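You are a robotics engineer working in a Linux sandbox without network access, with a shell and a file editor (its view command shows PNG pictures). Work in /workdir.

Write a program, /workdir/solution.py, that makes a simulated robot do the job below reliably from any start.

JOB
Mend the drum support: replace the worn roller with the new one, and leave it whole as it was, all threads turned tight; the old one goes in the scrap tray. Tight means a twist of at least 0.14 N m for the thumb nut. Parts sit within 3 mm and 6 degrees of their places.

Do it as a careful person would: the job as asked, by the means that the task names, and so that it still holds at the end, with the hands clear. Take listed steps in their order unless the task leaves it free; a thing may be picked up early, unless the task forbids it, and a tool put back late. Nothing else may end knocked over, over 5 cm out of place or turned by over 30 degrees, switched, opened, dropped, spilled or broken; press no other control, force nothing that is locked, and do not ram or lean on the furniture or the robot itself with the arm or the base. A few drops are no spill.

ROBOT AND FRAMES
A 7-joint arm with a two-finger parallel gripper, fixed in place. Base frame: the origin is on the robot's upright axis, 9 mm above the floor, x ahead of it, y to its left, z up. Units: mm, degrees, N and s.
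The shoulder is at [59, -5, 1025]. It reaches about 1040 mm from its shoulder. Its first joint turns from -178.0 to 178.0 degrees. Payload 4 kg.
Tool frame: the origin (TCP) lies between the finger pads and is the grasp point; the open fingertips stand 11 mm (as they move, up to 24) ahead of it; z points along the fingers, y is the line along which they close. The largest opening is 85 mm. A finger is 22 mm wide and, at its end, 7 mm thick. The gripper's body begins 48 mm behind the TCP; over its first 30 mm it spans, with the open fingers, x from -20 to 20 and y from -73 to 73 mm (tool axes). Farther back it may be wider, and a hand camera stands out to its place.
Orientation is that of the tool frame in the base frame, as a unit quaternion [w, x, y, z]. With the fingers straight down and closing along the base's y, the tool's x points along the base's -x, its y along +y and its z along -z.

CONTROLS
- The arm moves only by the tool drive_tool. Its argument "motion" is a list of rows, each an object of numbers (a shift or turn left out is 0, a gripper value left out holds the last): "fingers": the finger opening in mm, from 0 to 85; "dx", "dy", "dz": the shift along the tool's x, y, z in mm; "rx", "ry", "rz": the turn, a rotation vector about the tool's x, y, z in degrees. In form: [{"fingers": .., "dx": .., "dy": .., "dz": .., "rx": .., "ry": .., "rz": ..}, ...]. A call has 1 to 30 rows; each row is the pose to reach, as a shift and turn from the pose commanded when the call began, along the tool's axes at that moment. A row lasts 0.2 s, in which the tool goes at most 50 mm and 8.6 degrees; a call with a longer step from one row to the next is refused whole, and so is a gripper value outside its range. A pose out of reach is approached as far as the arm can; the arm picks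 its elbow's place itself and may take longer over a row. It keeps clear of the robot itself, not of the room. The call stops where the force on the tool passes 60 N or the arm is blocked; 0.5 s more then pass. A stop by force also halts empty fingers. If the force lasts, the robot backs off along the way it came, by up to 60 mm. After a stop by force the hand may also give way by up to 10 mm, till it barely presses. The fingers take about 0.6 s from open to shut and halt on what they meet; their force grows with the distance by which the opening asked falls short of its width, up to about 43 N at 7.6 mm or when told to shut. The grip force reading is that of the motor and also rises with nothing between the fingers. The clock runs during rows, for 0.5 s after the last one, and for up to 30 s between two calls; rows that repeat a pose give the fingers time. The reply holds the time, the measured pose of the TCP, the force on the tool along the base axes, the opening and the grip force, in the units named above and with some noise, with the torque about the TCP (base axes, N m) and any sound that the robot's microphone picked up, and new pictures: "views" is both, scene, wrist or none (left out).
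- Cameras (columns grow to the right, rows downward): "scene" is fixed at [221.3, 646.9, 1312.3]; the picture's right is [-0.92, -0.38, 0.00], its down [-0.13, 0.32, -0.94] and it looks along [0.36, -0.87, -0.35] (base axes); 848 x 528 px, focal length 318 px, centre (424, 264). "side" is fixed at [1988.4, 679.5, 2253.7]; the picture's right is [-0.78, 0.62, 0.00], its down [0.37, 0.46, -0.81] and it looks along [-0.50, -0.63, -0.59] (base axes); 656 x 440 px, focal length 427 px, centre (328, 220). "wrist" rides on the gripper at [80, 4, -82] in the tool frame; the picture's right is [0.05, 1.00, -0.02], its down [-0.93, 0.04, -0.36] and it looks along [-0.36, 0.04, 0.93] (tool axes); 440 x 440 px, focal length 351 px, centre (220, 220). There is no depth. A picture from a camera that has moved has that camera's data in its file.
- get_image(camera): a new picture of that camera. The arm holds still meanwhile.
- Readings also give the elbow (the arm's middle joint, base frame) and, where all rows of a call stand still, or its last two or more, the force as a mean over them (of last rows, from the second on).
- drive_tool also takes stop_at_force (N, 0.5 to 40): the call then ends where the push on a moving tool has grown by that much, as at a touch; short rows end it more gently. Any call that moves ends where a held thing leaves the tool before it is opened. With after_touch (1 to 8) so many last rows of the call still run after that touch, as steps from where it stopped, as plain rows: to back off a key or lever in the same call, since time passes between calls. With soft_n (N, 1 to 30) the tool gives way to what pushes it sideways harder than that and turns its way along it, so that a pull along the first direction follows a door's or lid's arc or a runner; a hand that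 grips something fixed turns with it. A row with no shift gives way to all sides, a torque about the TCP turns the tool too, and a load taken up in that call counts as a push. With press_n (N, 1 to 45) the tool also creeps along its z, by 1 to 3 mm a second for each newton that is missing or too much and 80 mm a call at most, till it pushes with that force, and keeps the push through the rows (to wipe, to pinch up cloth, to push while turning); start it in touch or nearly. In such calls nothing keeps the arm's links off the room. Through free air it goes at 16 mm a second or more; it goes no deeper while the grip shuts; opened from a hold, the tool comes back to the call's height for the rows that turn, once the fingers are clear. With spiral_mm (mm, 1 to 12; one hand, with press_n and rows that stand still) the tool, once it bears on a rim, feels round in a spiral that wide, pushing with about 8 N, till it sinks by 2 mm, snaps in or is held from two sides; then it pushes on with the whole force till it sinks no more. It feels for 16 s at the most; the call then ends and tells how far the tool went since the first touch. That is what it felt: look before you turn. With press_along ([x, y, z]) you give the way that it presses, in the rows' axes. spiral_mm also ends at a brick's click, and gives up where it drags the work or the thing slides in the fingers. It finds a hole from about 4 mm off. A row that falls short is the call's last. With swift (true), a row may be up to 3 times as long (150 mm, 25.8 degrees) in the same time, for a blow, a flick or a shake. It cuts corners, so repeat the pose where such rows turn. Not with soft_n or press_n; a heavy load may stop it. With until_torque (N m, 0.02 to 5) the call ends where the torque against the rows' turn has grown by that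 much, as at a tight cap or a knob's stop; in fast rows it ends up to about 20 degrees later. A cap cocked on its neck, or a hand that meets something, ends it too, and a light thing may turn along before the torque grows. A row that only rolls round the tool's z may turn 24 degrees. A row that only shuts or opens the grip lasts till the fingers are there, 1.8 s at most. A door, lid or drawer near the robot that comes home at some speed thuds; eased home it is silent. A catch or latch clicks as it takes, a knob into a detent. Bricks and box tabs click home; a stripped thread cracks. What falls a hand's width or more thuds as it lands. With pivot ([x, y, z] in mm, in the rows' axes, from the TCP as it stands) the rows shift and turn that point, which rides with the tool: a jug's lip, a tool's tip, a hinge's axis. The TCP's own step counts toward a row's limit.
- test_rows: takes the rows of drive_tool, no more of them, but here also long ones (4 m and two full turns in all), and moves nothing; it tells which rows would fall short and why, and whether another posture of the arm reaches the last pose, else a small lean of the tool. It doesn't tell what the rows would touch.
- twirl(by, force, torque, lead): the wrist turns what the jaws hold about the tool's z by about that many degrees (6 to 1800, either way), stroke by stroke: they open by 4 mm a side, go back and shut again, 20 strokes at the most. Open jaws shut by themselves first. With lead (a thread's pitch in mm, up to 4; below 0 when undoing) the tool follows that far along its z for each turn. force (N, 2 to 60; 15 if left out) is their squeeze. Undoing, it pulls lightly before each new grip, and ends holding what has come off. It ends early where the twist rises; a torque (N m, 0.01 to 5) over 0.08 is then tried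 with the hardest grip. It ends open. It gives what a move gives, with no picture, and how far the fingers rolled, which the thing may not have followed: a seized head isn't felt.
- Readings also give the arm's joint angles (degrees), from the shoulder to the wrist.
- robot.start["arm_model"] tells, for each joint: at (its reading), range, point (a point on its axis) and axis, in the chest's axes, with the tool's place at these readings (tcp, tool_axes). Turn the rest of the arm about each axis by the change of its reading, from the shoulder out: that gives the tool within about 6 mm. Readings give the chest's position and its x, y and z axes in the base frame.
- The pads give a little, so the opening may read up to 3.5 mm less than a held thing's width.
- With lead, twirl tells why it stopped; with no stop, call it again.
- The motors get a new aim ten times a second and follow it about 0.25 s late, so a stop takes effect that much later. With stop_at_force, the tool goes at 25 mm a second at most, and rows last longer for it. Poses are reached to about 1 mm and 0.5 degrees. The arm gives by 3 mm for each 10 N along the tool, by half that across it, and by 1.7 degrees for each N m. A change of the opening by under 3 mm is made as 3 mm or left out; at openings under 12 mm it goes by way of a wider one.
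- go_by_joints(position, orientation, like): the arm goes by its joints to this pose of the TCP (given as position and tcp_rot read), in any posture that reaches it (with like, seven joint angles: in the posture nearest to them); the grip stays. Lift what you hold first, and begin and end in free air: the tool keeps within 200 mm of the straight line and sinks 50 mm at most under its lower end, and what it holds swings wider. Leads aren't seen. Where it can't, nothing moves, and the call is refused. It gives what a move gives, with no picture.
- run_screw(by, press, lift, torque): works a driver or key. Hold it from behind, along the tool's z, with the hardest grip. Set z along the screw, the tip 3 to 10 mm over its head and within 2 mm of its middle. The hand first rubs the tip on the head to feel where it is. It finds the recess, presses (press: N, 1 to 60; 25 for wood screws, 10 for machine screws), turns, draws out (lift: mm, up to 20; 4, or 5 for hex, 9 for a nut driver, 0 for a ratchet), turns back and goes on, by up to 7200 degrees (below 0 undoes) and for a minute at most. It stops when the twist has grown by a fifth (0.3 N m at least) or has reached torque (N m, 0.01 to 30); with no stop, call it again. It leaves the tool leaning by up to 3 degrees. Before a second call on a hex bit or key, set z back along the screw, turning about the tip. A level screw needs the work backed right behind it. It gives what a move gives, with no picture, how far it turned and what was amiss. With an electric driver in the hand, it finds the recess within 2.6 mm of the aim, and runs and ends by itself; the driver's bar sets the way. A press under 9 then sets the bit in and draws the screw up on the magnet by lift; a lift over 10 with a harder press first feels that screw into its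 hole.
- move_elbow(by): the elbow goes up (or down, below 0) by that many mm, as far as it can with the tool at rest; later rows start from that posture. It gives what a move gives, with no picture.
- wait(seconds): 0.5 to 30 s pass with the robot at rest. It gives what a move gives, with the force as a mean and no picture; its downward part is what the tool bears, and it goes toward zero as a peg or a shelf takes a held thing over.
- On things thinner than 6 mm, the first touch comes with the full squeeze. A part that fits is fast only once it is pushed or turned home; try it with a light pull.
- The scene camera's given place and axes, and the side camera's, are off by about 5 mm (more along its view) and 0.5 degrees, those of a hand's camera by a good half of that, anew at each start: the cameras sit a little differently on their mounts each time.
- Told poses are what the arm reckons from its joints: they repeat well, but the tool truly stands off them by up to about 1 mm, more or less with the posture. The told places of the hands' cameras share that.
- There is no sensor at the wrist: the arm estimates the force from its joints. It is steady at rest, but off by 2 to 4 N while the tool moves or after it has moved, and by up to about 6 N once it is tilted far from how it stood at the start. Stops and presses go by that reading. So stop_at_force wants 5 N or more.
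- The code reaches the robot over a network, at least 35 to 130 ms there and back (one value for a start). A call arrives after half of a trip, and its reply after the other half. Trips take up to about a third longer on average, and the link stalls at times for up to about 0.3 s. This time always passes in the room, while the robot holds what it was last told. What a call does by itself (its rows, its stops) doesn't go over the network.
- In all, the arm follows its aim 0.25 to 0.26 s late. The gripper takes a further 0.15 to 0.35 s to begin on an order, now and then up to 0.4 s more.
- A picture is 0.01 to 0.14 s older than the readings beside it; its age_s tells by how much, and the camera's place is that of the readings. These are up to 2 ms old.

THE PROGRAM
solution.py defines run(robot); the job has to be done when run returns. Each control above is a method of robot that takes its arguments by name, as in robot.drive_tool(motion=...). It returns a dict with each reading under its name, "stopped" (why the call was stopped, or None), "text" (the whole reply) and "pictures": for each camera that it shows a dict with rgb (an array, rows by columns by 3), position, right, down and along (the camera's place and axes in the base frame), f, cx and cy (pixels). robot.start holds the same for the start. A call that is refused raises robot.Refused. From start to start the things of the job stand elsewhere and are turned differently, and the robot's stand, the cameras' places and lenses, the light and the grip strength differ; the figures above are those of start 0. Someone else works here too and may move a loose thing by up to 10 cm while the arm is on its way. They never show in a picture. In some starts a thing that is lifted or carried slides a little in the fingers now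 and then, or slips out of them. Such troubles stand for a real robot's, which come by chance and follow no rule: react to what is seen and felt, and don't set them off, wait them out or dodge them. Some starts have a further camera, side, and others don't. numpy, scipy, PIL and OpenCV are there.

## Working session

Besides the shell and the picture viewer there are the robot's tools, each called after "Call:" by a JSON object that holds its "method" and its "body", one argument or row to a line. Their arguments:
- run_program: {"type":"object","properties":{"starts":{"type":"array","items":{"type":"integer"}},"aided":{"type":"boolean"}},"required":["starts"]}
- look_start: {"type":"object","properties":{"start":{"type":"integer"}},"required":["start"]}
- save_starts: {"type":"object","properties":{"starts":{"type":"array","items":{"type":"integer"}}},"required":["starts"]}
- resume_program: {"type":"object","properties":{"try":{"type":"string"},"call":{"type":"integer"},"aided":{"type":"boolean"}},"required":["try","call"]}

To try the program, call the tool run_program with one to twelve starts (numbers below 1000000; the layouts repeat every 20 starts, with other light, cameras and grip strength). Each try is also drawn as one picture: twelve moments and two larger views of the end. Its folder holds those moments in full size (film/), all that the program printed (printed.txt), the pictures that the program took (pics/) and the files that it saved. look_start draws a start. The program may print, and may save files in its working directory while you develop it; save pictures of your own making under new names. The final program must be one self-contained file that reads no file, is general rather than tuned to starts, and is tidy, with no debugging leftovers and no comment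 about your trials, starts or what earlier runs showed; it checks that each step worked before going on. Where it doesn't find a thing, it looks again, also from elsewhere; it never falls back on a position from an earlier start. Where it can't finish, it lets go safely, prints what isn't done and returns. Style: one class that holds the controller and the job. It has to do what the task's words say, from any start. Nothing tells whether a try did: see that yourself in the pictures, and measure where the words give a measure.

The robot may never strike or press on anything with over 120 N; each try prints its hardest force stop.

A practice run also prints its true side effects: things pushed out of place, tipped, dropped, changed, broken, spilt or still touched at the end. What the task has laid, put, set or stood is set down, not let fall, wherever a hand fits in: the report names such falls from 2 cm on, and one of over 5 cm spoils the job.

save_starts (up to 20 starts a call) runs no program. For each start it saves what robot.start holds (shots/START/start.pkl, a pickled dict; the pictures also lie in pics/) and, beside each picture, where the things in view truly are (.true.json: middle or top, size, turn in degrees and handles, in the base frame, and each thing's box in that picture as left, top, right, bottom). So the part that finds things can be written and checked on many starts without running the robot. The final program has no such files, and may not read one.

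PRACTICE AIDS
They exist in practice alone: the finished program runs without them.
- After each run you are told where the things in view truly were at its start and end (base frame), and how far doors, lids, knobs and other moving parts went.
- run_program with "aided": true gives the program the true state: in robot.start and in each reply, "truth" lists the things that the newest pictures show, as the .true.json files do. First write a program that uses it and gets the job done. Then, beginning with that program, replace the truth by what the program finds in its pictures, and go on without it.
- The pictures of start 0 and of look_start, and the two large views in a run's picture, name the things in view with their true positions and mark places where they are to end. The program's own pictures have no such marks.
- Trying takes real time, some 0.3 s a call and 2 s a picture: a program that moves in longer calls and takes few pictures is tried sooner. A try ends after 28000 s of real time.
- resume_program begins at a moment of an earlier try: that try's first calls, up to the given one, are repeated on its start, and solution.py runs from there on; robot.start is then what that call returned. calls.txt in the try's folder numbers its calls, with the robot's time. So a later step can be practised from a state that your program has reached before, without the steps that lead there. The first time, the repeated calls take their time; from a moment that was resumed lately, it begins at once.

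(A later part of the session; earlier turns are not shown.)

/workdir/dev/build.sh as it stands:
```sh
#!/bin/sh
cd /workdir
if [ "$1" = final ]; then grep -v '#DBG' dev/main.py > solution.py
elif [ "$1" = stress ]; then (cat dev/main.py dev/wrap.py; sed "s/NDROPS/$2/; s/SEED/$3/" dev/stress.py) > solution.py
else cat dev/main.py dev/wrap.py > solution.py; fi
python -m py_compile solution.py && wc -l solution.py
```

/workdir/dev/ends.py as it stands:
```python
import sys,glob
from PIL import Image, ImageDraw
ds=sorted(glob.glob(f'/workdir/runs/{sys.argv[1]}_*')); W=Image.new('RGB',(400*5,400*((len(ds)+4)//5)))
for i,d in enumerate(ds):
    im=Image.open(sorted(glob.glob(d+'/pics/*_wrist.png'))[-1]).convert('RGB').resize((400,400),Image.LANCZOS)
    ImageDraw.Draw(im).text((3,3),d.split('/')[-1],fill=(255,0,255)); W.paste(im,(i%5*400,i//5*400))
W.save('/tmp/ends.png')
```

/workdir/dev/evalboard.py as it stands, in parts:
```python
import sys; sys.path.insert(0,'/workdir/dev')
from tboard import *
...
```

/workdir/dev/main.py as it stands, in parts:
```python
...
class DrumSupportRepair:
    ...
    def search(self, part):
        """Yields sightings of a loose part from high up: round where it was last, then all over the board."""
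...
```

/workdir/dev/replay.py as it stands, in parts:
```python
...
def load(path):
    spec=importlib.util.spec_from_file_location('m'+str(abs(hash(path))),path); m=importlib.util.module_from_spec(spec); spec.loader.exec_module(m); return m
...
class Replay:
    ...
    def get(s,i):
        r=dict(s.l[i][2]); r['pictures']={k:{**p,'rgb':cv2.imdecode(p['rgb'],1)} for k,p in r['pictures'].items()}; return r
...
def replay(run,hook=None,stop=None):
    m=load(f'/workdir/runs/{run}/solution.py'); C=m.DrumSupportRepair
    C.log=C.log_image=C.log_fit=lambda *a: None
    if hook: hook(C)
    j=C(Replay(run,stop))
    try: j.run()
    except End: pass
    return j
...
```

Call:
{"method": "run_program", "body": {
  "starts": [3000,3101,3202,3303,3404,3505,3606,3707,3808,3909]
}}

```text
start 3000: the program ran to its end; ended at 948 s after 582 calls; force stops 0; side effects: none; picture: runs/030_start3000/film.png
truly, at the start (base frame, mm): roller bracket middle [528.0, 172.0, 772.0], turned -56.0 degrees; new roller middle [678.0, 144.0, 745.0], turned -113.0 degrees; spacer middle [489.0, 230.0, 782.0], turned -56.0 degrees; new roller middle [567.0, 115.0, 763.0], turned -56.0 degrees; spacer middle [567.0, 115.0, 782.0], turned -56.0 degrees; keeper bar middle [528.0, 172.0, 799.0], turned -56.0 degrees; thumb nut middle [489.0, 230.0, 803.0], turned -56.0 degrees; thumb nut middle [567.0, 115.0, 804.0], turned -168.0 degrees; worn roller middle [489.0, 230.0, 763.0], turned -56.0 degrees; scrap top [731.0, -9.0, 738.0], turned -47.0 degrees
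truly, at the end (base frame, mm): roller bracket middle [532.0, 170.0, 772.0], turned -56.0 degrees; new roller middle [494.0, 227.0, 763.0], turned 16.0 degrees; spacer middle [493.0, 228.0, 782.0], turned -82.0 degrees; new roller middle [570.0, 112.0, 763.0], turned -56.0 degrees; spacer middle [570.0, 112.0, 782.0], turned -56.0 degrees; keeper bar middle [531.0, 170.0, 799.0], turned -56.0 degrees; thumb nut middle [493.0, 227.0, 803.0], turned -142.0 degrees; thumb nut middle [570.0, 112.0, 803.0], turned 131.0 degrees; worn roller middle [731.0, -9.0, 749.0], turned -47.0 degrees; scrap top [732.0, -8.0, 738.0], turned -47.0 degrees; scrap tray middle [732.0, -8.0, 748.0], turned -47.0 degrees; dryer roller parts board middle [565.0, 190.0, 730.0], turned -52.0 degrees; drum support leaflet middle [762.0, 377.0, 858.0], turned -49.0 degrees
The new roller has shifted in the fingers or would not go on; it is gripped anew.
The roller is replaced, both nuts are tight and the worn roller is in the tray.

start 3101: the program ran to its end; ended at 895 s after 562 calls; force stops 0; side effects: none; picture: runs/030_start3101/film.png
truly, at the start (base frame, mm): roller bracket middle [404.0, -317.0, 771.0], turned -88.0 degrees; new roller middle [450.0, -24.0, 745.0], turned -166.0 degrees; spacer middle [401.0, -249.0, 781.0], turned -88.0 degrees; new roller middle [407.0, -384.0, 762.0], turned -88.0 degrees; spacer middle [407.0, -384.0, 781.0], turned -88.0 degrees; keeper bar middle [404.0, -317.0, 797.0], turned -88.0 degrees; thumb nut middle [401.0, -249.0, 804.0], turned 24.0 degrees; thumb nut middle [407.0, -384.0, 801.0], turned -88.0 degrees; worn roller middle [401.0, -249.0, 762.0], turned -88.0 degrees; scrap top [460.0, -540.0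, 738.0], turned -47.0 degrees; dryer roller parts board middle [447.0, -294.0, 730.0], turned -89.0 degrees; scrap tray middle [460.0, -540.0, 748.0], turned -47.0 degrees; drum support leaflet middle [716.0, -296.0, 859.0], turned -97.0 degrees
truly, at the end (base frame, mm): roller bracket middle [405.0, -316.0, 771.0], turned -87.0 degrees; new roller middle [402.0, -249.0, 762.0], turned -73.0 degrees; new roller middle [408.0, -383.0, 762.0], turned -87.0 degrees; keeper bar middle [404.0, -317.0, 797.0], turned -87.0 degrees; thumb nut middle [402.0, -249.0, 801.0], turned -79.0 degrees; thumb nut middle [408.0, -384.0, 801.0], turned -150.0 degrees; worn roller middle [461.0, -540.0, 749.0], turned -135.0 degrees; scrap top [461.0, -540.0, 738.0], turned -47.0 degrees; scrap tray middle [461.0, -540.0, 748.0], turned -47.0 degrees; dryer roller parts board middle [447.0, -294.0, 730.0], turned -89.0 degrees; drum support leaflet middle [716.0, -296.0, 859.0], turned -97.0 degrees
The roller is replaced, both nuts are tight and the worn roller is in the tray.

start 3202: the program ran to its end; ended at 894 s after 575 calls; force stops 0; side effects: none; picture: runs/030_start3202/film.png
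truly, at the start (base frame, mm): roller bracket middle [617.0, 173.0, 789.0], turned -36.0 degrees; new roller middle [404.0, 448.0, 763.0], turned 60.0 degrees; spacer middle [563.0, 212.0, 798.0], turned -36.0 degrees; new roller middle [671.0, 135.0, 780.0], turned -36.0 degrees; spacer middle [671.0, 135.0, 798.0], turned -36.0 degrees; keeper bar middle [617.0, 173.0, 814.0], turned -36.0 degrees; thumb nut middle [563.0, 212.0, 820.0], turned 69.0 degrees; thumb nut middle [671.0, 135.0, 820.0], turned 158.0 degrees; worn roller middle [563.0, 212.0, 780.0], turned -36.0 degrees; scrap top [808.0, 73.0, 757.0], turned -105.0 degrees; dryer roller parts board middle [623.0, 218.0, 748.0], turned -46.0 degrees
truly, at the end (base frame, mm): roller bracket middle [616.0, 173.0, 789.0], turned -35.0 degrees; new roller middle [563.0, 211.0, 780.0], turned 161.0 degrees; new roller middle [670.0, 135.0, 780.0], turned -35.0 degrees; keeper bar middle [616.0, 173.0, 814.0], turned -35.0 degrees; thumb nut middle [562.0, 211.0, 818.0], turned 62.0 degrees; thumb nut middle [670.0, 135.0, 818.0], turned 152.0 degrees; worn roller middle [808.0, 73.0, 767.0], turned 165.0 degrees; scrap top [809.0, 73.0, 757.0], turned -105.0 degrees; scrap tray middle [809.0, 73.0, 766.0], turned -105.0 degrees; dryer roller parts board middle [623.0, 218.0, 748.0], turned -46.0 degrees; drum support leaflet middle [779.0, 408.0, 877.0], turned -46.0 degrees
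The nut has shifted in the fingers or would not go on; it is gripped anew.
The nut has shifted in the fingers or would not go on; it is gripped anew.
The roller is replaced, both nuts are tight and the worn roller is in the tray.

start 3303: the program ran to its end; ended at 770 s after 509 calls; force stops 0; side effects: none; picture: runs/030_start3303/film.png
truly, at the start (base frame, mm): roller bracket middle [546.0, 249.0, 782.0], turned -68.0 degrees; new roller middle [379.0, 376.0, 757.0], turned -12.0 degrees; spacer middle [522.0, 309.0, 791.0], turned -68.0 degrees; new roller middle [570.0, 188.0, 774.0], turned -68.0 degrees; spacer middle [570.0, 188.0, 791.0], turned -68.0 degrees; keeper bar middle [546.0, 249.0, 807.0], turned -68.0 degrees; thumb nut middle [522.0, 309.0, 812.0], turned 65.0 degrees; thumb nut middle [570.0, 188.0, 812.0], turned -110.0 degrees; worn roller middle [522.0, 309.0, 774.0], turned -68.0 degrees; scrap top [752.0, 76.0, 751.0], turned -34.0 degrees; dryer roller parts board middle [577.0, 243.0, 743.0], turned -51.0 degrees
truly, at the end (base frame, mm): roller bracket middle [546.0, 249.0, 782.0], turned -68.0 degrees; new roller middle [521.0, 309.0, 774.0], turned 55.0 degrees; spacer middle [521.0, 309.0, 791.0], turned -91.0 degrees; new roller middle [570.0, 189.0, 774.0], turned -68.0 degrees; spacer middle [570.0, 189.0, 791.0], turned -68.0 degrees; keeper bar middle [546.0, 249.0, 807.0], turned -68.0 degrees; thumb nut middle [521.0, 309.0, 811.0], turned 77.0 degrees; thumb nut middle [570.0, 189.0, 811.0], turned -65.0 degrees; worn roller middle [752.0, 77.0, 761.0], turned -34.0 degrees; scrap top [753.0, 77.0, 751.0], turned -34.0 degrees; scrap tray middle [753.0, 77.0, 760.0], turned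 -34.0 degrees; dryer roller parts board middle [577.0, 244.0, 743.0], turned -51.0 degrees; drum support leaflet middle [775.0, 444.0, 871.0], turned -61.0 degrees
The roller is replaced, both nuts are tight and the worn roller is in the tray.

start 3404: the program ran to its end; ended at 942 s after 616 calls; force stops 0; side effects: none; picture: runs/030_start3404/film.png
truly, at the start (base frame, mm): roller bracket middle [527.0, 234.0, 785.0], turned -46.0 degrees; new roller middle [356.0, 345.0, 758.0], turned -96.0 degrees; spacer middle [478.0, 284.0, 795.0], turned -46.0 degrees; new roller middle [575.0, 184.0, 776.0], turned -46.0 degrees; spacer middle [575.0, 184.0, 795.0], turned -46.0 degrees; keeper bar middle [527.0, 234.0, 812.0], turned -46.0 degrees; thumb nut middle [478.0, 284.0, 817.0], turned 61.0 degrees; thumb nut middle [575.0, 184.0, 817.0], turned -46.0 degrees; worn roller middle [478.0, 284.0, 776.0], turned -46.0 degrees; scrap top [774.0, 85.0, 751.0], turned 159.0 degrees; dryer roller parts board middle [585.0, 232.0, 743.0], turned -40.0 degrees
truly, at the end (base frame, mm): roller bracket middle [527.0, 234.0, 785.0], turned -46.0 degrees; new roller middle [479.0, 284.0, 776.0], turned -8.0 degrees; spacer middle [479.0, 285.0, 795.0], turned -31.0 degrees; new roller middle [575.0, 184.0, 776.0], turned -46.0 degrees; spacer middle [575.0, 185.0, 795.0], turned -46.0 degrees; keeper bar middle [528.0, 233.0, 812.0], turned -46.0 degrees; thumb nut middle [479.0, 284.0, 817.0], turned -141.0 degrees; thumb nut middle [576.0, 184.0, 817.0], turned 113.0 degrees; worn roller middle [773.0, 87.0, 762.0], turned -111.0 degrees; scrap top [773.0, 86.0, 751.0], turned 159.0 degrees; scrap tray middle [773.0, 86.0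, 761.0], turned 159.0 degrees; dryer roller parts board middle [585.0, 232.0, 743.0], turned -40.0 degrees; drum support leaflet middle [736.0, 437.0, 872.0], turned -44.0 degrees
The new roller has shifted in the fingers or would not go on; it is gripped anew.
The nut has shifted in the fingers or would not go on; it is gripped anew.
The roller is replaced, both nuts are tight and the worn roller is in the tray.

start 3505: the program ran to its end; ended at 890 s after 549 calls; force stops 0; side effects: none; picture: runs/030_start3505/film.png
truly, at the start (base frame, mm): roller bracket middle [479.0, -133.0, 781.0], turned -85.0 degrees; new roller middle [545.0, 42.0, 754.0], turned -168.0 degrees; spacer middle [474.0, -64.0, 791.0], turned -85.0 degrees; new roller middle [485.0, -201.0, 772.0], turned -85.0 degrees; spacer middle [485.0, -201.0, 791.0], turned -85.0 degrees; keeper bar middle [479.0, -133.0, 807.0], turned -85.0 degrees; thumb nut middle [474.0, -64.0, 812.0], turned -85.0 degrees; thumb nut middle [485.0, -201.0, 812.0], turned -85.0 degrees; worn roller middle [474.0, -64.0, 772.0], turned -85.0 degrees; scrap top [517.0, -341.0, 747.0], turned -2.0 degrees
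truly, at the end (base frame, mm): roller bracket middle [481.0, -133.0, 781.0], turned -85.0 degrees; new roller middle [475.0, -65.0, 772.0], turned -22.0 degrees; spacer middle [475.0, -65.0, 791.0], turned 54.0 degrees; new roller middle [486.0, -202.0, 772.0], turned -85.0 degrees; spacer middle [486.0, -202.0, 791.0], turned -85.0 degrees; keeper bar middle [481.0, -134.0, 807.0], turned -85.0 degrees; thumb nut middle [475.0, -65.0, 812.0], turned -173.0 degrees; thumb nut middle [486.0, -202.0, 812.0], turned 173.0 degrees; worn roller middle [518.0, -341.0, 758.0], turned -90.0 degrees; scrap top [518.0, -341.0, 747.0], turned -2.0 degrees; scrap tray middle [518.0, -341.0, 756.0], turned -2.0 degrees; dryer roller parts board middle [489.0, -200.0, 739.0], turned -87.0 degrees; drum support leaflet middle [761.0, -158.0, 868.0], turned -84.0 degrees
The new roller has shifted in the fingers or would not go on; it is gripped anew.
The roller is replaced, both nuts are tight and the worn roller is in the tray.

start 3606: the program ran to its end; ended at 1091 s after 779 calls; force stops 0; side effects: none; picture: runs/030_start3606/film.png
truly, at the start (base frame, mm): roller bracket middle [472.0, 406.0, 774.0], turned -51.0 degrees; new roller middle [320.0, 533.0, 749.0], turned 142.0 degrees; spacer middle [430.0, 458.0, 783.0], turned -51.0 degrees; new roller middle [513.0, 355.0, 766.0], turned -51.0 degrees; spacer middle [513.0, 355.0, 783.0], turned -51.0 degrees; keeper bar middle [472.0, 406.0, 800.0], turned -51.0 degrees; thumb nut middle [430.0, 458.0, 806.0], turned 145.0 degrees; thumb nut middle [513.0, 355.0, 806.0], turned 149.0 degrees; worn roller middle [430.0, 458.0, 766.0], turned -51.0 degrees; scrap top [676.0, 175.0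, 742.0], turned -164.0 degrees
truly, at the end (base frame, mm): roller bracket middle [474.0, 406.0, 774.0], turned -51.0 degrees; new roller middle [432.0, 456.0, 766.0], turned -163.0 degrees; spacer middle [432.0, 457.0, 783.0], turned -33.0 degrees; new roller middle [516.0, 355.0, 766.0], turned -51.0 degrees; keeper bar middle [474.0, 404.0, 800.0], turned -51.0 degrees; thumb nut middle [432.0, 457.0, 804.0], turned -90.0 degrees; thumb nut middle [516.0, 354.0, 804.0], turned -10.0 degrees; worn roller middle [678.0, 176.0, 752.0], turned -74.0 degrees; scrap top [676.0, 176.0, 742.0], turned -164.0 degrees; scrap tray middle [676.0, 176.0, 752.0], turned -164.0 degrees; dryer roller parts board middle [502.0, 347.0, 734.0], turned -46.0 degrees; drum support leaflet middle [695.0, 512.0, 862.0], turned -45.0 degrees
The roller is replaced, both nuts are tight and the worn roller is in the tray.

start 3707: the program ran to its end; ended at 828 s after 514 calls; force stops 0; side effects: none; picture: runs/030_start3707/film.png
truly, at the start (base frame, mm): roller bracket middle [546.0, 117.0, 787.0], turned -42.0 degrees; new roller middle [486.0, 367.0, 760.0], turned 31.0 degrees; spacer middle [494.0, 164.0, 797.0], turned -42.0 degrees; new roller middle [598.0, 70.0, 778.0], turned -42.0 degrees; spacer middle [598.0, 70.0, 797.0], turned -42.0 degrees; keeper bar middle [546.0, 117.0, 814.0], turned -42.0 degrees; thumb nut middle [494.0, 164.0, 820.0], turned 15.0 degrees; thumb nut middle [598.0, 70.0, 819.0], turned 55.0 degrees; worn roller middle [494.0, 164.0, 778.0], turned -42.0 degrees; scrap top [783.0, -18.0, 754.0], turned 117.0 degrees
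truly, at the end (base frame, mm): roller bracket middle [546.0, 118.0, 787.0], turned -42.0 degrees; new roller middle [494.0, 165.0, 778.0], turned -113.0 degrees; spacer middle [494.0, 165.0, 797.0], turned -20.0 degrees; new roller middle [597.0, 71.0, 778.0], turned -42.0 degrees; keeper bar middle [546.0, 118.0, 814.0], turned -42.0 degrees; thumb nut middle [494.0, 165.0, 819.0], turned -90.0 degrees; thumb nut middle [597.0, 71.0, 819.0], turned -97.0 degrees; worn roller middle [781.0, -20.0, 765.0], turned -64.0 degrees; scrap top [783.0, -19.0, 754.0], turned 117.0 degrees; scrap tray middle [783.0, -19.0, 764.0], turned 117.0 degrees; dryer roller parts board middle [600.0, 150.0, 745.0], turned -44.0 degrees; drum support leaflet middle [814.0, 345.0, 874.0], turned -54.0 degrees
The new roller has shifted in the fingers or would not go on; it is gripped anew.
The roller is replaced, both nuts are tight and the worn roller is in the tray.

start 3808: the program ran to its end; ended at 710 s after 433 calls; force stops 0; side effects: none; picture: runs/030_start3808/film.png
truly, at the start (base frame, mm): roller bracket middle [516.0, 260.0, 789.0], turned -42.0 degrees; new roller middle [379.0, 473.0, 763.0], turned 18.0 degrees; spacer middle [466.0, 304.0, 798.0], turned -42.0 degrees; new roller middle [566.0, 215.0, 780.0], turned -42.0 degrees; spacer middle [566.0, 215.0, 798.0], turned -42.0 degrees; keeper bar middle [516.0, 260.0, 814.0], turned -42.0 degrees; thumb nut middle [466.0, 304.0, 819.0], turned -42.0 degrees; thumb nut middle [566.0, 215.0, 819.0], turned -42.0 degrees; worn roller middle [466.0, 304.0, 780.0], turned -42.0 degrees; scrap top [729.0, 165.0, 756.0], turned 102.0 degrees
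truly, at the end (base frame, mm): roller bracket middle [517.0, 260.0, 789.0], turned -42.0 degrees; new roller middle [468.0, 304.0, 780.0], turned 81.0 degrees; spacer middle [467.0, 304.0, 798.0], turned -54.0 degrees; new roller middle [566.0, 215.0, 780.0], turned -42.0 degrees; spacer middle [566.0, 215.0, 798.0], turned -42.0 degrees; keeper bar middle [517.0, 260.0, 814.0], turned -42.0 degrees; thumb nut middle [467.0, 304.0, 819.0], turned -19.0 degrees; thumb nut middle [566.0, 215.0, 819.0], turned -46.0 degrees; worn roller middle [729.0, 165.0, 767.0], turned -78.0 degrees; scrap top [729.0, 166.0, 756.0], turned 102.0 degrees; scrap tray middle [729.0, 166.0, 766.0], turned 102.0 degrees; dryer roller parts board middle [592.0, 233.0, 748.0], turned -44.0 degrees; drum support leaflet middle [782.0, 431.0, 877.0], turned -52.0 degrees
The roller is replaced, both nuts are tight and the worn roller is in the tray.

start 3909: the program ran to its end; ended at 871 s after 554 calls; force stops 0; side effects: none; picture: runs/030_start3909/film.png
truly, at the start (base frame, mm): roller bracket middle [583.0, 252.0, 770.0], turned -63.0 degrees; new roller middle [406.0, 493.0, 744.0], turned -169.0 degrees; spacer middle [553.0, 311.0, 779.0], turned -63.0 degrees; new roller middle [612.0, 193.0, 761.0], turned -63.0 degrees; spacer middle [612.0, 193.0, 779.0], turned -63.0 degrees; keeper bar middle [583.0, 252.0, 795.0], turned -63.0 degrees; thumb nut middle [553.0, 311.0, 800.0], turned 173.0 degrees; thumb nut middle [612.0, 193.0, 800.0], turned 74.0 degrees; worn roller middle [553.0, 311.0, 761.0], turned -63.0 degrees; scrap top [715.0, 110.0, 738.0], turned 136.0 degrees; dryer roller parts board middle [538.0, 273.0, 730.0], turned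 -50.0 degrees; scrap tray middle [715.0, 110.0, 749.0], turned 136.0 degrees; drum support leaflet middle [763.0, 425.0, 858.0], turned -48.0 degrees
truly, at the end (base frame, mm): roller bracket middle [583.0, 252.0, 770.0], turned -63.0 degrees; new roller middle [553.0, 311.0, 761.0], turned -141.0 degrees; spacer middle [553.0, 311.0, 779.0], turned -50.0 degrees; new roller middle [613.0, 194.0, 761.0], turned -63.0 degrees; spacer middle [613.0, 194.0, 779.0], turned -63.0 degrees; keeper bar middle [582.0, 251.0, 795.0], turned -63.0 degrees; thumb nut middle [553.0, 311.0, 799.0], turned -20.0 degrees; thumb nut middle [613.0, 194.0, 799.0], turned -169.0 degrees; worn roller middle [714.0, 112.0, 748.0], turned 135.0 degrees; scrap top [715.0, 111.0, 738.0], turned 136.0 degrees; scrap tray middle [715.0, 111.0, 749.0], turned 136.0 degrees; dryer roller parts board middle [538.0, 273.0, 730.0], turned -50.0 degrees; drum support leaflet middle [763.0, 425.0, 858.0], turned -48.0 degrees
The roller is replaced, both nuts are tight and the worn roller is in the tray.
```

```bash
cd /workdir && cat dev/twist.py | head -30; sed -n 2,4p runs/030_start3606/calls.txt | cut -c1-260; echo; tail -42 runs/030_start3000/calls.txt | cut -c1-170
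```

```text
import sys,pickle,numpy as np
for run in sys.argv[1:]:
  l=pickle.load(open(f'/workdir/runs/{run}/log.pkl','rb')); out=run
  for line in open(f'/workdir/runs/{run}/log.txt'):
    w=line.split()
    if 'STEP tighten' in line: out+='\n  '
    if len(w)>2 and (w[2]=='twist' or w[2]=='turned' and 20<float(w[5])<319):
        i=int(w[0]); pos=np.array(l[i][2]['position'])
        k=next((k for k in range(i,len(l)) if l[k][2]['pictures']),None); y=''
        if k and l[k][2].get('truth'):
            T=l[k][2]['truth']; N=[t for t in T if t['name']=='thumb nut' and np.hypot(*(t['centre'][:2]-pos[:2]))<5]; B=[t for t in T if t['name']=='roller bracket']
            if N and B: y='y%d b%d'%((N[0]['yaw']-B[0]['yaw']+180)%360-180,B[0]['yaw'])
        out+=(' [%s (%.2f) %s]'%(w[3],l[i-1][2]['wrist_torque'][2],y) if w[2]=='twist' else ' <%s %s>'%(w[5],y))
  print(out)
2 2.0 s drive_tool
3 3.9 s go_by_joints
4 4.9 s drive_tool

541 901.6 s drive_tool
542 902.9 s drive_tool
543 904.1 s drive_tool
544 904.9 s drive_tool
545 905.7 s drive_tool
546 906.5 s drive_tool
547 907.7 s drive_tool
548 908.8 s drive_tool
549 909.5 s drive_tool
550 910.4 s drive_tool
551 911.6 s drive_tool
552 913.0 s drive_tool
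553 914.0 s drive_tool
554 915.5 s drive_tool
555 916.4 s drive_tool
556 918.3 s drive_tool
557 919.7 s drive_tool
558 920.8 s drive_tool
559 921.6 s drive_tool
560 922.4 s drive_tool
561 923.6 s drive_tool
562 924.8 s drive_tool
563 925.9 s drive_tool
564 926.7 s drive_tool
565 927.5 s drive_tool
566 928.5 s drive_tool
567 929.3 s drive_tool
568 930.3 s drive_tool
569 931.1 s drive_tool
570 932.7 s drive_tool
571 933.5 s drive_tool
572 934.3 s drive_tool
573 935.1 s drive_tool
574 936.9 s drive_tool
575 938.3 s drive_tool
576 939.5 s drive_tool
577 941.2 s drive_tool
578 942.0 s drive_tool
579 943.0 s drive_tool
580 945.2 s drive_tool
581 947.0 s drive_tool
582 947.9 s drive_tool
```

```bash
cd /workdir && python dev/ends.py 030 >/dev/null; sed -n '/def touch_bracket/,/def track_bracket/p' dev/main.py
```

```text
    def touch_bracket(self):
        """Feels the top of the bar's rib, to tie the camera's heights to those of the fingertips."""
        bar = self.seated(('bar', 0))
        self.travel(bar.place, self.nearest(bar.yaw, self.heading, 180), fingers=0)
        view = self.track_bracket()
        bar = self.seated(('bar', 0))
        expected = bar.place[2] + self.PARTS['bar'].height * self.scale + self.fingertips(0)
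        self.move(np.r_[bar.place[:2], expected + 28])
        if not self.blocked_before(expected - 28, step=1):
            raise RuntimeError('the bar was not felt where it was seen')
        error = (self.place[2] - expected) * self.UP
        self.log(' touch error', error[2], self.reply['wrist_force'])  #DBG
        self.bracket.place += error
        self.bias[:3] += view.axes.T @ error
        self.home = self.bracket
        self.rise()

    def fit_bracket(self, view, place, yaw):
        """Fits the bracket in its present state, with the heights of its nuts; keeps the fit if it is good."""
        nuts = [part for part in self.mounted if part[0] == 'nut']
        centred = [part for part in (('new roller', -1), ('worn roller', 1)) if part in self.mounted]

        def model(numbers):
            plate = self.thing('plate', numbers[:3], numbers[3])
            rises = {**self.mounted, **dict(zip(nuts, numbers[4:]))}
            things = {part: self.seated(part, rise, plate) for part, rise in rises.items()}
            for part in set(things) - set(nuts + centred):
                things[part].edges = things[part].edges[:0]
            return [plate, *things.values()]

        guess = [*place, yaw] + [self.mounted[nut] for nut in nuts]
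        numbers, support = self.fit([view], model, guess, [2, 2, 0.01, 1] + [1.5] * len(nuts), view.held)
        self.log('  bracket', numbers - guess, numbers[4:], support)  #DBG
        if support[0] < 0.55:
            return False
        self.bracket = self.thing('plate', numbers[:3], numbers[3])
        self.mounted.update(zip(nuts, numbers[4:]))
        return True

    def track_bracket(self):
```

View /tmp/ends.png

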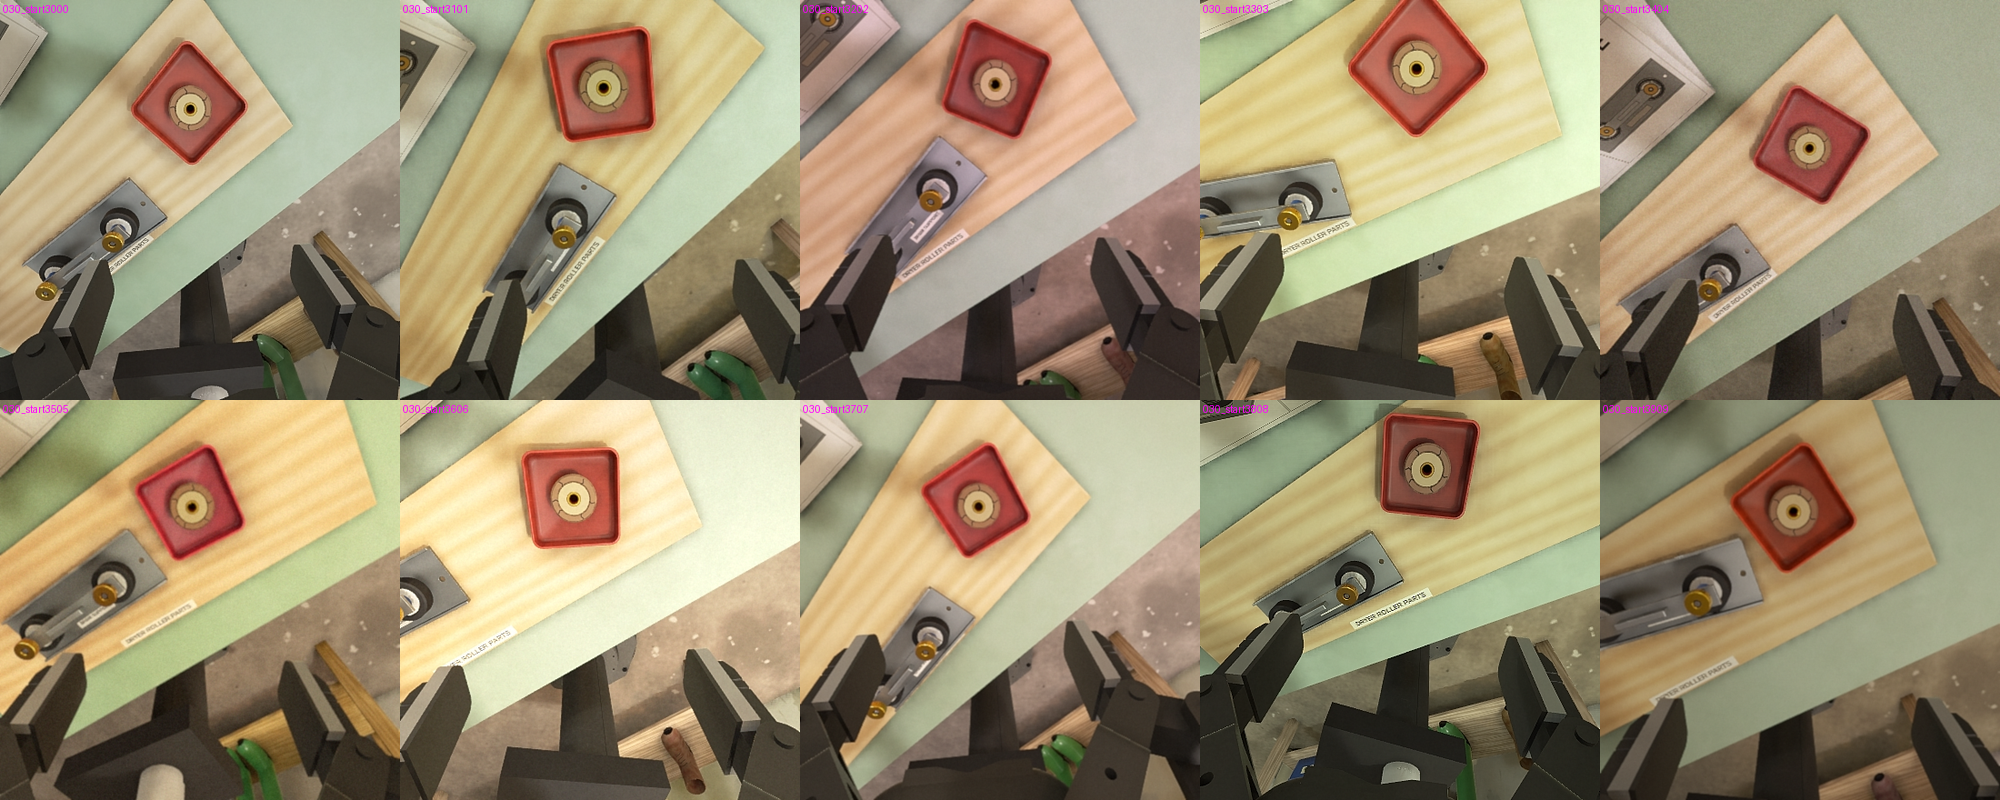

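```bash
cd /workdir && sh dev/build.sh
```

```text
1467 solution.py
```

Call:
{"method": "run_program", "body": {
  "starts": [3000,3606],
  "aided": true
}}

```text
start 3000: the program ran to its end; ended at 924 s after 564 calls; force stops 0; side effects: none; picture: runs/031_start3000/film.png
truly, at the start (base frame, mm): roller bracket middle [528.0, 172.0, 772.0], turned -56.0 degrees; new roller middle [678.0, 144.0, 745.0], turned -113.0 degrees; spacer middle [489.0, 230.0, 782.0], turned -56.0 degrees; new roller middle [567.0, 115.0, 763.0], turned -56.0 degrees; spacer middle [567.0, 115.0, 782.0], turned -56.0 degrees; keeper bar middle [528.0, 172.0, 799.0], turned -56.0 degrees; thumb nut middle [489.0, 230.0, 803.0], turned -56.0 degrees; thumb nut middle [567.0, 115.0, 804.0], turned -168.0 degrees; worn roller middle [489.0, 230.0, 763.0], turned -56.0 degrees; scrap top [731.0, -9.0, 738.0], turned -47.0 degrees
truly, at the end (base frame, mm): roller bracket middle [529.0, 168.0, 772.0], turned -56.0 degrees; new roller middle [491.0, 225.0, 763.0], turned -139.0 degrees; spacer middle [490.0, 225.0, 782.0], turned -75.0 degrees; new roller middle [568.0, 110.0, 763.0], turned -56.0 degrees; spacer middle [568.0, 110.0, 782.0], turned -56.0 degrees; keeper bar middle [529.0, 169.0, 799.0], turned -56.0 degrees; thumb nut middle [490.0, 225.0, 803.0], turned -142.0 degrees; thumb nut middle [568.0, 110.0, 803.0], turned 133.0 degrees; worn roller middle [732.0, -9.0, 749.0], turned -47.0 degrees; scrap top [731.0, -8.0, 738.0], turned -47.0 degrees; scrap tray middle [731.0, -8.0, 748.0], turned -47.0 degrees; dryer roller parts board middle [565.0, 190.0, 730.0], turned -52.0 degrees; drum support leaflet middle [762.0, 377.0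, 858.0], turned -49.0 degrees
The nut has shifted in the fingers or would not go on; it is gripped anew.
The roller is replaced, both nuts are tight and the worn roller is in the tray.

start 3606: the program ran to its end; ended at 949 s after 624 calls; force stops 0; side effects: none; picture: runs/031_start3606/film.png
truly, at the start (base frame, mm): roller bracket middle [472.0, 406.0, 774.0], turned -51.0 degrees; new roller middle [320.0, 533.0, 749.0], turned 142.0 degrees; spacer middle [430.0, 458.0, 783.0], turned -51.0 degrees; new roller middle [513.0, 355.0, 766.0], turned -51.0 degrees; spacer middle [513.0, 355.0, 783.0], turned -51.0 degrees; keeper bar middle [472.0, 406.0, 800.0], turned -51.0 degrees; thumb nut middle [430.0, 458.0, 806.0], turned 145.0 degrees; thumb nut middle [513.0, 355.0, 806.0], turned 149.0 degrees; worn roller middle [430.0, 458.0, 766.0], turned -51.0 degrees; scrap top [676.0, 175.0, 742.0], turned -164.0 degrees
truly, at the end (base frame, mm): roller bracket middle [473.0, 408.0, 774.0], turned -51.0 degrees; new roller middle [431.0, 459.0, 766.0], turned -149.0 degrees; spacer middle [431.0, 459.0, 783.0], turned -37.0 degrees; new roller middle [515.0, 357.0, 766.0], turned -51.0 degrees; keeper bar middle [473.0, 406.0, 800.0], turned -51.0 degrees; thumb nut middle [431.0, 459.0, 804.0], turned -105.0 degrees; thumb nut middle [515.0, 357.0, 804.0], turned 35.0 degrees; worn roller middle [678.0, 177.0, 752.0], turned -74.0 degrees; scrap top [676.0, 175.0, 742.0], turned -164.0 degrees; scrap tray middle [676.0, 175.0, 752.0], turned -164.0 degrees; dryer roller parts board middle [502.0, 346.0, 734.0], turned -46.0 degrees; drum support leaflet middle [695.0, 512.0, 862.0], turned -45.0 degrees
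The bar slipped out of the fingers.
The roller is replaced, both nuts are tight and the worn roller is in the tray.
```

```bash
cd /workdir && cp dev/final_v20.py solution.py; python dev/twist.py 031_start3000 031_start3606; for s in 3000 3606; do sed -n '/STEP put the support/,/STEP see/p' runs/031_start$s/log.txt | grep -e 'off home' -e slid -e grasp | cut -c1-200; echo; done; grep -h -A14 'STEP put the support' runs/029_*/log.txt | grep -e 'off home' -e STEP | cut -c1-80
```

```text
031_start3000 [-0.04 (0.10) y-172 b-56] [0.10 (0.16) y-54 b-57]
   <300.00 y-23 b-56> <300.00 y36 b-56> <300.00 y96 b-56> <300.00 y156 b-56> <300.00 y-144 b-56> <300.00 y-84 b-56> <180.00 y96 b-56> <180.00 y-80 b-56> [0.44 (0.50) y-86 b-56] [0.15 (0.30) y-86 b-56] [0.30 (0.32) y-86 b-56]
   <300.00 y-101 b-56> <300.00 y-39 b-56> <300.00 y22 b-56> <300.00 y82 b-56> <300.00 y142 b-56> <300.00 y-158 b-56> <180.00 y22 b-56> <180.08 y-158 b-56> [0.30 (0.23) y-171 b-56] [0.45 (0.42) y-171 b-56]
031_start3606 [-0.02 (0.25) y-55 b-50]
   <300.00 y-70 b-50> <300.00 y-8 b-50> <300.00 y51 b-49> <300.00 y111 b-49> <50.41 y61 b-49> [0.07 (0.10) y28 b-49] [0.01 (-0.06) y28 b-49] [0.02 (-0.12) y28 b-49] <180.00 y-153 b-49> <22.95 y-177 b-49> [0.04 (-0.01) y162 b-49] [-0.02 (-0.04) y162 b-49] <180.00 y-17 b-49> [0.01 (0.09) y-38 b-50] [0.00 (-0.02) y-38 b-50] <180.00 y142 b-50> [0.00 (0.09) y120 b-50] [0.01 (0.28) y120 b-50] <180.00 y-42 b-50> [0.20 (0.04) y-53 b-50] [0.39 (0.37) y-53 b-50]
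   <300.00 y68 b-49> <300.00 y130 b-50> <300.00 y-169 b-50> <300.00 y-108 b-51> <300.00 y-48 b-51> <180.00 y131 b-51> <180.00 y-48 b-51> [-0.02 (-0.10) y-92 b-51] [0.07 (0.08) y-92 b-51] [0.02 (0.01) y-92 b-51] [0.04 (0.07) y-92 b-51] <180.00 y102 b-51> [0.21 (0.14) y85 b-51] [0.49 (0.28) y85 b-51]
549 t906  off home [-1.45  4.11 -0.  ] 0.31
557 t915  grasp ('bar', 0) 0.15 (0, 0, 0)
558 t916  slid [2.6, -5.5, 0.2] None
560 t918  off home [0.25 1.34 0.  ] 0.27

597 t919  off home [ -0.14 -15.9    0.  ] -0.20
607 t929  grasp ('bar', 0) 0.05 (0, 0, 0)
608 t932  slid [0.4, 1.8, 0.9] None
610 t934  off home [-0.14 -2.87  0.  ] -0.14
617 t940  grasp ('bar', 0) 0.05 (0, 0, 0)
618 t942  slid [0.5, 2.1, 1.9] None
620 t944  off home [0.58 0.52 0.  ] -0.25

500 t776 STEP put the support back where it stood
501 t777  off home [6.58 4.92 0.  ] -0.26
517 t797  off home [2.81 2.14 0.  ] -0.23
617 t1089 STEP put the support back where it stood
618 t1090  off home [ 1.58 -1.68  0.  ] -0.50
630 t1103  off home [ 1.01 -1.42  0.  ] -0.40
630 t1103 STEP see that the worn roller is still in the tray
536 t890 STEP put the support back where it stood
537 t891  off home [-5.07  0.86 -0.  ] 0.32
553 t912  off home [-3.75  1.11  0.  ] 0.30
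499 t828 STEP put the support back where it stood
500 t829  off home [-1.17 -1.28 -0.  ] 0.06
500 t829 STEP see that the worn roller is still in the tray
562 t912 STEP put the support back where it stood
563 t913  off home [ 6.59 -5.25  0.  ] -1.17
579 t934  off home [ 3.15 -2.01  0.  ] -0.67
493 t805 STEP put the support back where it stood
494 t806  off home [0.31 0.09 0.  ] 0.29
494 t806 STEP see that the worn roller is still in the tray
487 t789 STEP put the support back where it stood
488 t790  off home [-2.11 -1.32  0.  ] 0.15
499 t800  off home [-1.89 -1.15 -0.  ] 0.11
499 t800 STEP see that the worn roller is still in the tray
576 t939 STEP put the support back where it stood
577 t940  off home [-2.72 -1.29  0.  ] -0.41
589 t952  off home [-2.43 -0.95  0.  ] -0.32
598 t961  off home [-0.66  0.45  0.  ] 0.06
598 t961 STEP see that the worn roller is still in the tray
```

```bash
cd /workdir && python - <<'E'
import glob,json,numpy as np,os
fs=sorted(glob.glob('runs/030_start3606/pics/*wrist.json'))
print(' '.join('%s:%d,%d,%d'%(os.path.basename(f)[:3],*json.load(open(f))['position']) for f in fs[52:]))
E
```

```text
371:169,562,851 376:362,458,932 382:362,457,921 393:363,459,923 407:361,458,915 416:362,457,915 424:360,455,912 431:359,456,910 438:359,455,911 445:360,457,909 459:357,485,910 462:358,456,910 469:358,456,909 483:357,486,909 486:358,456,908 493:358,457,907 505:356,486,908 508:358,457,907 514:359,458,909 527:356,487,909 530:358,458,909 537:359,459,909 556:359,502,909 559:358,458,907 567:359,458,910 592:363,515,909 595:308,618,957 598:268,620,891 605:266,621,851 610:439,373,932 615:438,372,922 628:438,372,922 644:436,371,914 651:436,371,913 659:435,371,912 667:434,371,910 674:432,370,910 683:431,371,910 690:432,371,909 708:440,413,909 711:431,371,909 718:431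,372,909 739:449,425,909 742:430,371,909 749:431,371,909 762:434,400,909 765:431,372,909 771:431,372,909 782:435,401,909 785:431,372,908 791:431,371,909 804:434,401,909 806:433,401,957 810:422,491,935 817:427,470,908 821:450,394,1113 825:427,474,934 831:428,463,908 835:708,180,1113
```

```bash
cd /workdir && cat > /tmp/a.py <<'E'
import sys; sys.path.insert(0,'/workdir/dev')
from replay import *
np.set_printoptions(precision=1,suppress=True)
for run in sys.argv[1:]:
    rec=[]
    def hook(C):
        f=C.track_bracket
        def tb(self):
            first=self.bracket.place.copy()
            v=f(self); T=[t for t in self.reply.get('truth') or [] if t['name']=='roller bracket']
            if T:
                c=np.array(T[0]['centre'])
                if not rec: rec.append(('joint',(first-c)[:2]))
                rec.append((self.robot.i,(self.bracket.place-c)[:2],c[:2],round(self.heading),round(self.place[2]-self.bracket.place[2])))
            return v
        C.track_bracket=tb
    j=replay(run,hook)
    print(run,'home',j.home.place[:2])
    for r in rec[:3]+rec[-3:]: print('  ',*r)
E
timeout 550 python /tmp/a.py 031_start3000 031_start3606 029_start71 029_start19 2>&1 | grep -v '^The '
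```

```text
031_start3000 home [527.84 171.96]
   joint [-0.14 -0.02]
   26 [-0.16 -0.04] [528. 172.] -56 135
   42 [0.06 0.01] [528. 172.] -139 112
   549 [ 0.29 -0.15] [529. 168.] 139 135
   552 [ 0.27 -0.34] [529. 168.] 124 116
   560 [-1.41  2.63] [529. 168.] 124 88
031_start3606 home [472.66 407.45]
   joint [0.4 1.3]
   26 [0.66 1.45] [472. 406.] -51 135
   42 [0.22 1.24] [472. 406.] -115 109
   610 [-1.2  -0.68] [474. 411.] 129 85
   612 [-0.93 -0.75] [474. 411.] 129 112
   620 [-0.92 -1.07] [473. 408.] 129 85
029_start71 home [487.13 302.44]
   joint [0.18 0.46]
   21 [0.13 0.44] [487. 302.] -58 135
   37 [0.06 0.6 ] [487. 302.] -125 111
   488 [-0.75 -0.24] [490. 304.] 153 135
   492 [-0.86 -0.3 ] [490. 304.] 122 115
   499 [-0.98 -0.41] [490. 304.] 122 87
029_start19 home [637.54  96.94]
   joint [-0.76  0.89]
   21 [-0.46  0.94] [638.  96.] -42 135
   37 [-0.63  0.99] [638.  96.] -146 112
   618 [-1.03  0.62] [637.  98.] 132 135
   621 [-0.64  0.48] [637.  98.] 138 116
   630 [-0.47  0.36] [637.  98.] 137 88
```

```bash
cd /workdir && python - <<'E'
import glob,re,numpy as np
v=[];g=[]
for f in sorted(glob.glob('runs/0[123]*/log.txt')):
    if int(f[5:8])<16: continue
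    L=open(f).read().splitlines(); step=None; last=None; prev=None
    for l in L:
        if 'STEP' in l:
            if step and 'tighten' in step and last is not None: v.append((last,f.split('/')[1]))
            step=l; last=None
        m=re.search(r'turned .* from rise (-?[\d.]+)',l)
        if m and abs(float(l.split()[5])-11)<1:
            if not wr: last=float(m.group(1))
            wr=True
        elif m: wr=False
        m=re.search(r'off home \[ *(\S+) +(\S+)',l)
        if m:
            s=np.array([float(m.group(1)),float(m.group(2))])
            if prev is not None and slid and first: g.append((round(np.hypot(*prev),1),round(s@prev/np.hypot(*prev),1))); first=False
            if prev is None or not slid: first=True
            prev=s; slid=False
        if ' slid' in l: slid=True
v.sort(); print(len(v),v[:4],v[-8:]); print([(float(a),float(b)) for a,b in sorted(g)])
E
```

```text
110 [(-1.46, '031_start3606'), (-0.64, '031_start3606'), (-0.4, '024_start67'), (-0.19, '019_start9')] [(0.89, '024_start65'), (0.99, '019_start10'), (1.02, '024_start64'), (1.02, '028_start1615'), (1.09, '024_start68'), (1.37, '027_start1615'), (1.68, '028_start1615'), (1.91, '027_start1615')]
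[(0.9, 0.9), (2.3, 1.7), (2.5, 2.2), (2.6, 2.0), (3.0, 2.6), (3.4, 3.4), (3.5, 3.9), (3.8, 4.4), (4.4, 1.2), (4.9, 3.9), (5.1, 3.9), (5.7, 3.8), (6.7, 4.8), (8.1, 5.7), (8.2, 3.5), (8.4, 3.7), (13.9, 2.0), (14.9, 1.9), (15.9, 2.9), (16.6, 0.6), (18.1, 0.1)]
```

```bash
cd /workdir && for r in 027_start1615 028_start1615 031_start3606; do echo $r; grep -e calibrated -e 'touch error' runs/$r/log.txt | cut -c1-220; grep -e turned -e STEP runs/$r/log.txt | awk '/STEP/{printf "\n%s ", $4" "$6; next}{printf "%d@%s ", $6, $9}' | grep -e undo -e tighten; done; python dev/twist.py 027_start1615
```

```text
027_start1615
19 t25  calibrated [  1.15  -5.62  -2.78   0.18  -0.1    0.32 503.67 274.58 746.42 -66.07   0.95   1.15   0.22] [0.99 0.94 0.95 0.97 0.97 0.96]
24 t35  touch error 3.25 [0.3, -0.7, 1.9]
undo first -30@0.64 -270@0.74 -300@1.70 -300@2.64 -300@3.62 -300@4.66 -300@5.59 -300@6.58 -300@7.65 -300@8.64 
undo second -30@1.84 -270@1.94 -300@2.82 -300@3.95 -300@4.99 -300@5.92 -300@6.78 -300@7.82 
tighten first 300@8.44 300@8.16 300@7.10 300@6.37 300@5.37 300@4.15 300@3.34 300@2.36 6@1.35 11@1.37 11@1.33 
tighten second 300@8.94 300@8.67 300@7.61 300@6.88 300@5.78 300@4.66 300@3.72 300@2.71 20@1.93 11@1.91 11@1.87 11@1.84 
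028_start1615
19 t25  calibrated [  0.83  -5.74  -2.95   0.11  -0.02   0.14 503.7  274.58 747.12 -65.87   0.95   1.16   0.08] [0.98 0.94 0.95 0.96 0.97 0.97]
24 t34  touch error 2.72 [0.0, -0.8, 1.5]
undo first -30@0.35 -270@0.45 -300@1.39 -300@2.30 -300@3.47 -300@4.26 -300@5.30 -300@6.33 -300@7.37 -300@8.48 
undo second -30@1.69 -270@1.79 -300@2.74 -300@3.63 -300@4.64 -300@5.52 -300@6.60 -300@7.60 
tighten first 300@8.60 300@7.96 300@7.02 300@5.96 300@5.13 300@4.01 300@3.01 180@2.01 129@1.42 11@1.02 11@0.99 11@0.95 11@0.91 
tighten second 300@8.70 300@8.53 300@7.59 300@6.58 300@5.70 300@4.62 300@3.58 300@2.53 9@1.63 11@1.68 11@1.65 
031_start3606
24 t39  calibrated [ -1.46   1.47   1.38   0.01   0.36  -0.25 472.4  407.3  742.28 -50.91   0.94   2.8    2.19] [0.97 0.97 0.97 0.76 0.95 1.  ]
29 t50  touch error -2.41 [0.0, 0.2, 2.5]
undo first -30@2.00 -77@2.09 -300@2.50 -300@3.46 -300@4.55 -300@5.33 -300@5.99 
undo second -300@2.26 -300@3.18 -300@4.10 -300@5.35 -300@6.14 -300@7.40 
tighten first 300@7.36 300@4.73 300@3.40 300@2.67 50@1.56 11@1.28 11@1.25 11@1.21 180@1.21 22@0.40 11@0.45 11@0.41 180@0.50 11@-0.10 11@0 180@-0.44 11@-0.65 11@0 180@-0.84 11@-1.46 11@0 
tighten second 300@6.87 300@5.55 300@4.50 300@3.43 300@2.36 180@1.30 180@0.64 11@0.12 11@0.09 11@0.05 11@0.02 180@-0.12 11@-0.64 11@0 
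027_start1615 [-0.24 (-0.05) y-77 b-66] [0.04 (0.11) y-47 b-71]
   <300.00 y28 b-67> <300.00 y88 b-68> <300.00 y149 b-69> <300.00 y-151 b-69> <300.00 y-89 b-71> <300.00 y-28 b-72> <300.00 y32 b-72> <300.00 y93 b-73> [0.22 (0.29) y75 b-73] [0.38 (0.27) y75 b-73]
   <300.00 y-87 b-67> <300.00 y-23 b-66> <300.00 y42 b-66> <300.00 y102 b-65> <300.00 y162 b-65> <300.00 y-139 b-64> <300.00 y-80 b-63> <300.00 y-20 b-63> <20.86 y-40 b-63> [0.16 (0.22) y-40 b-63] [0.27 (0.33) y-40 b-63] [0.47 (0.54) y-40 b-63]
```

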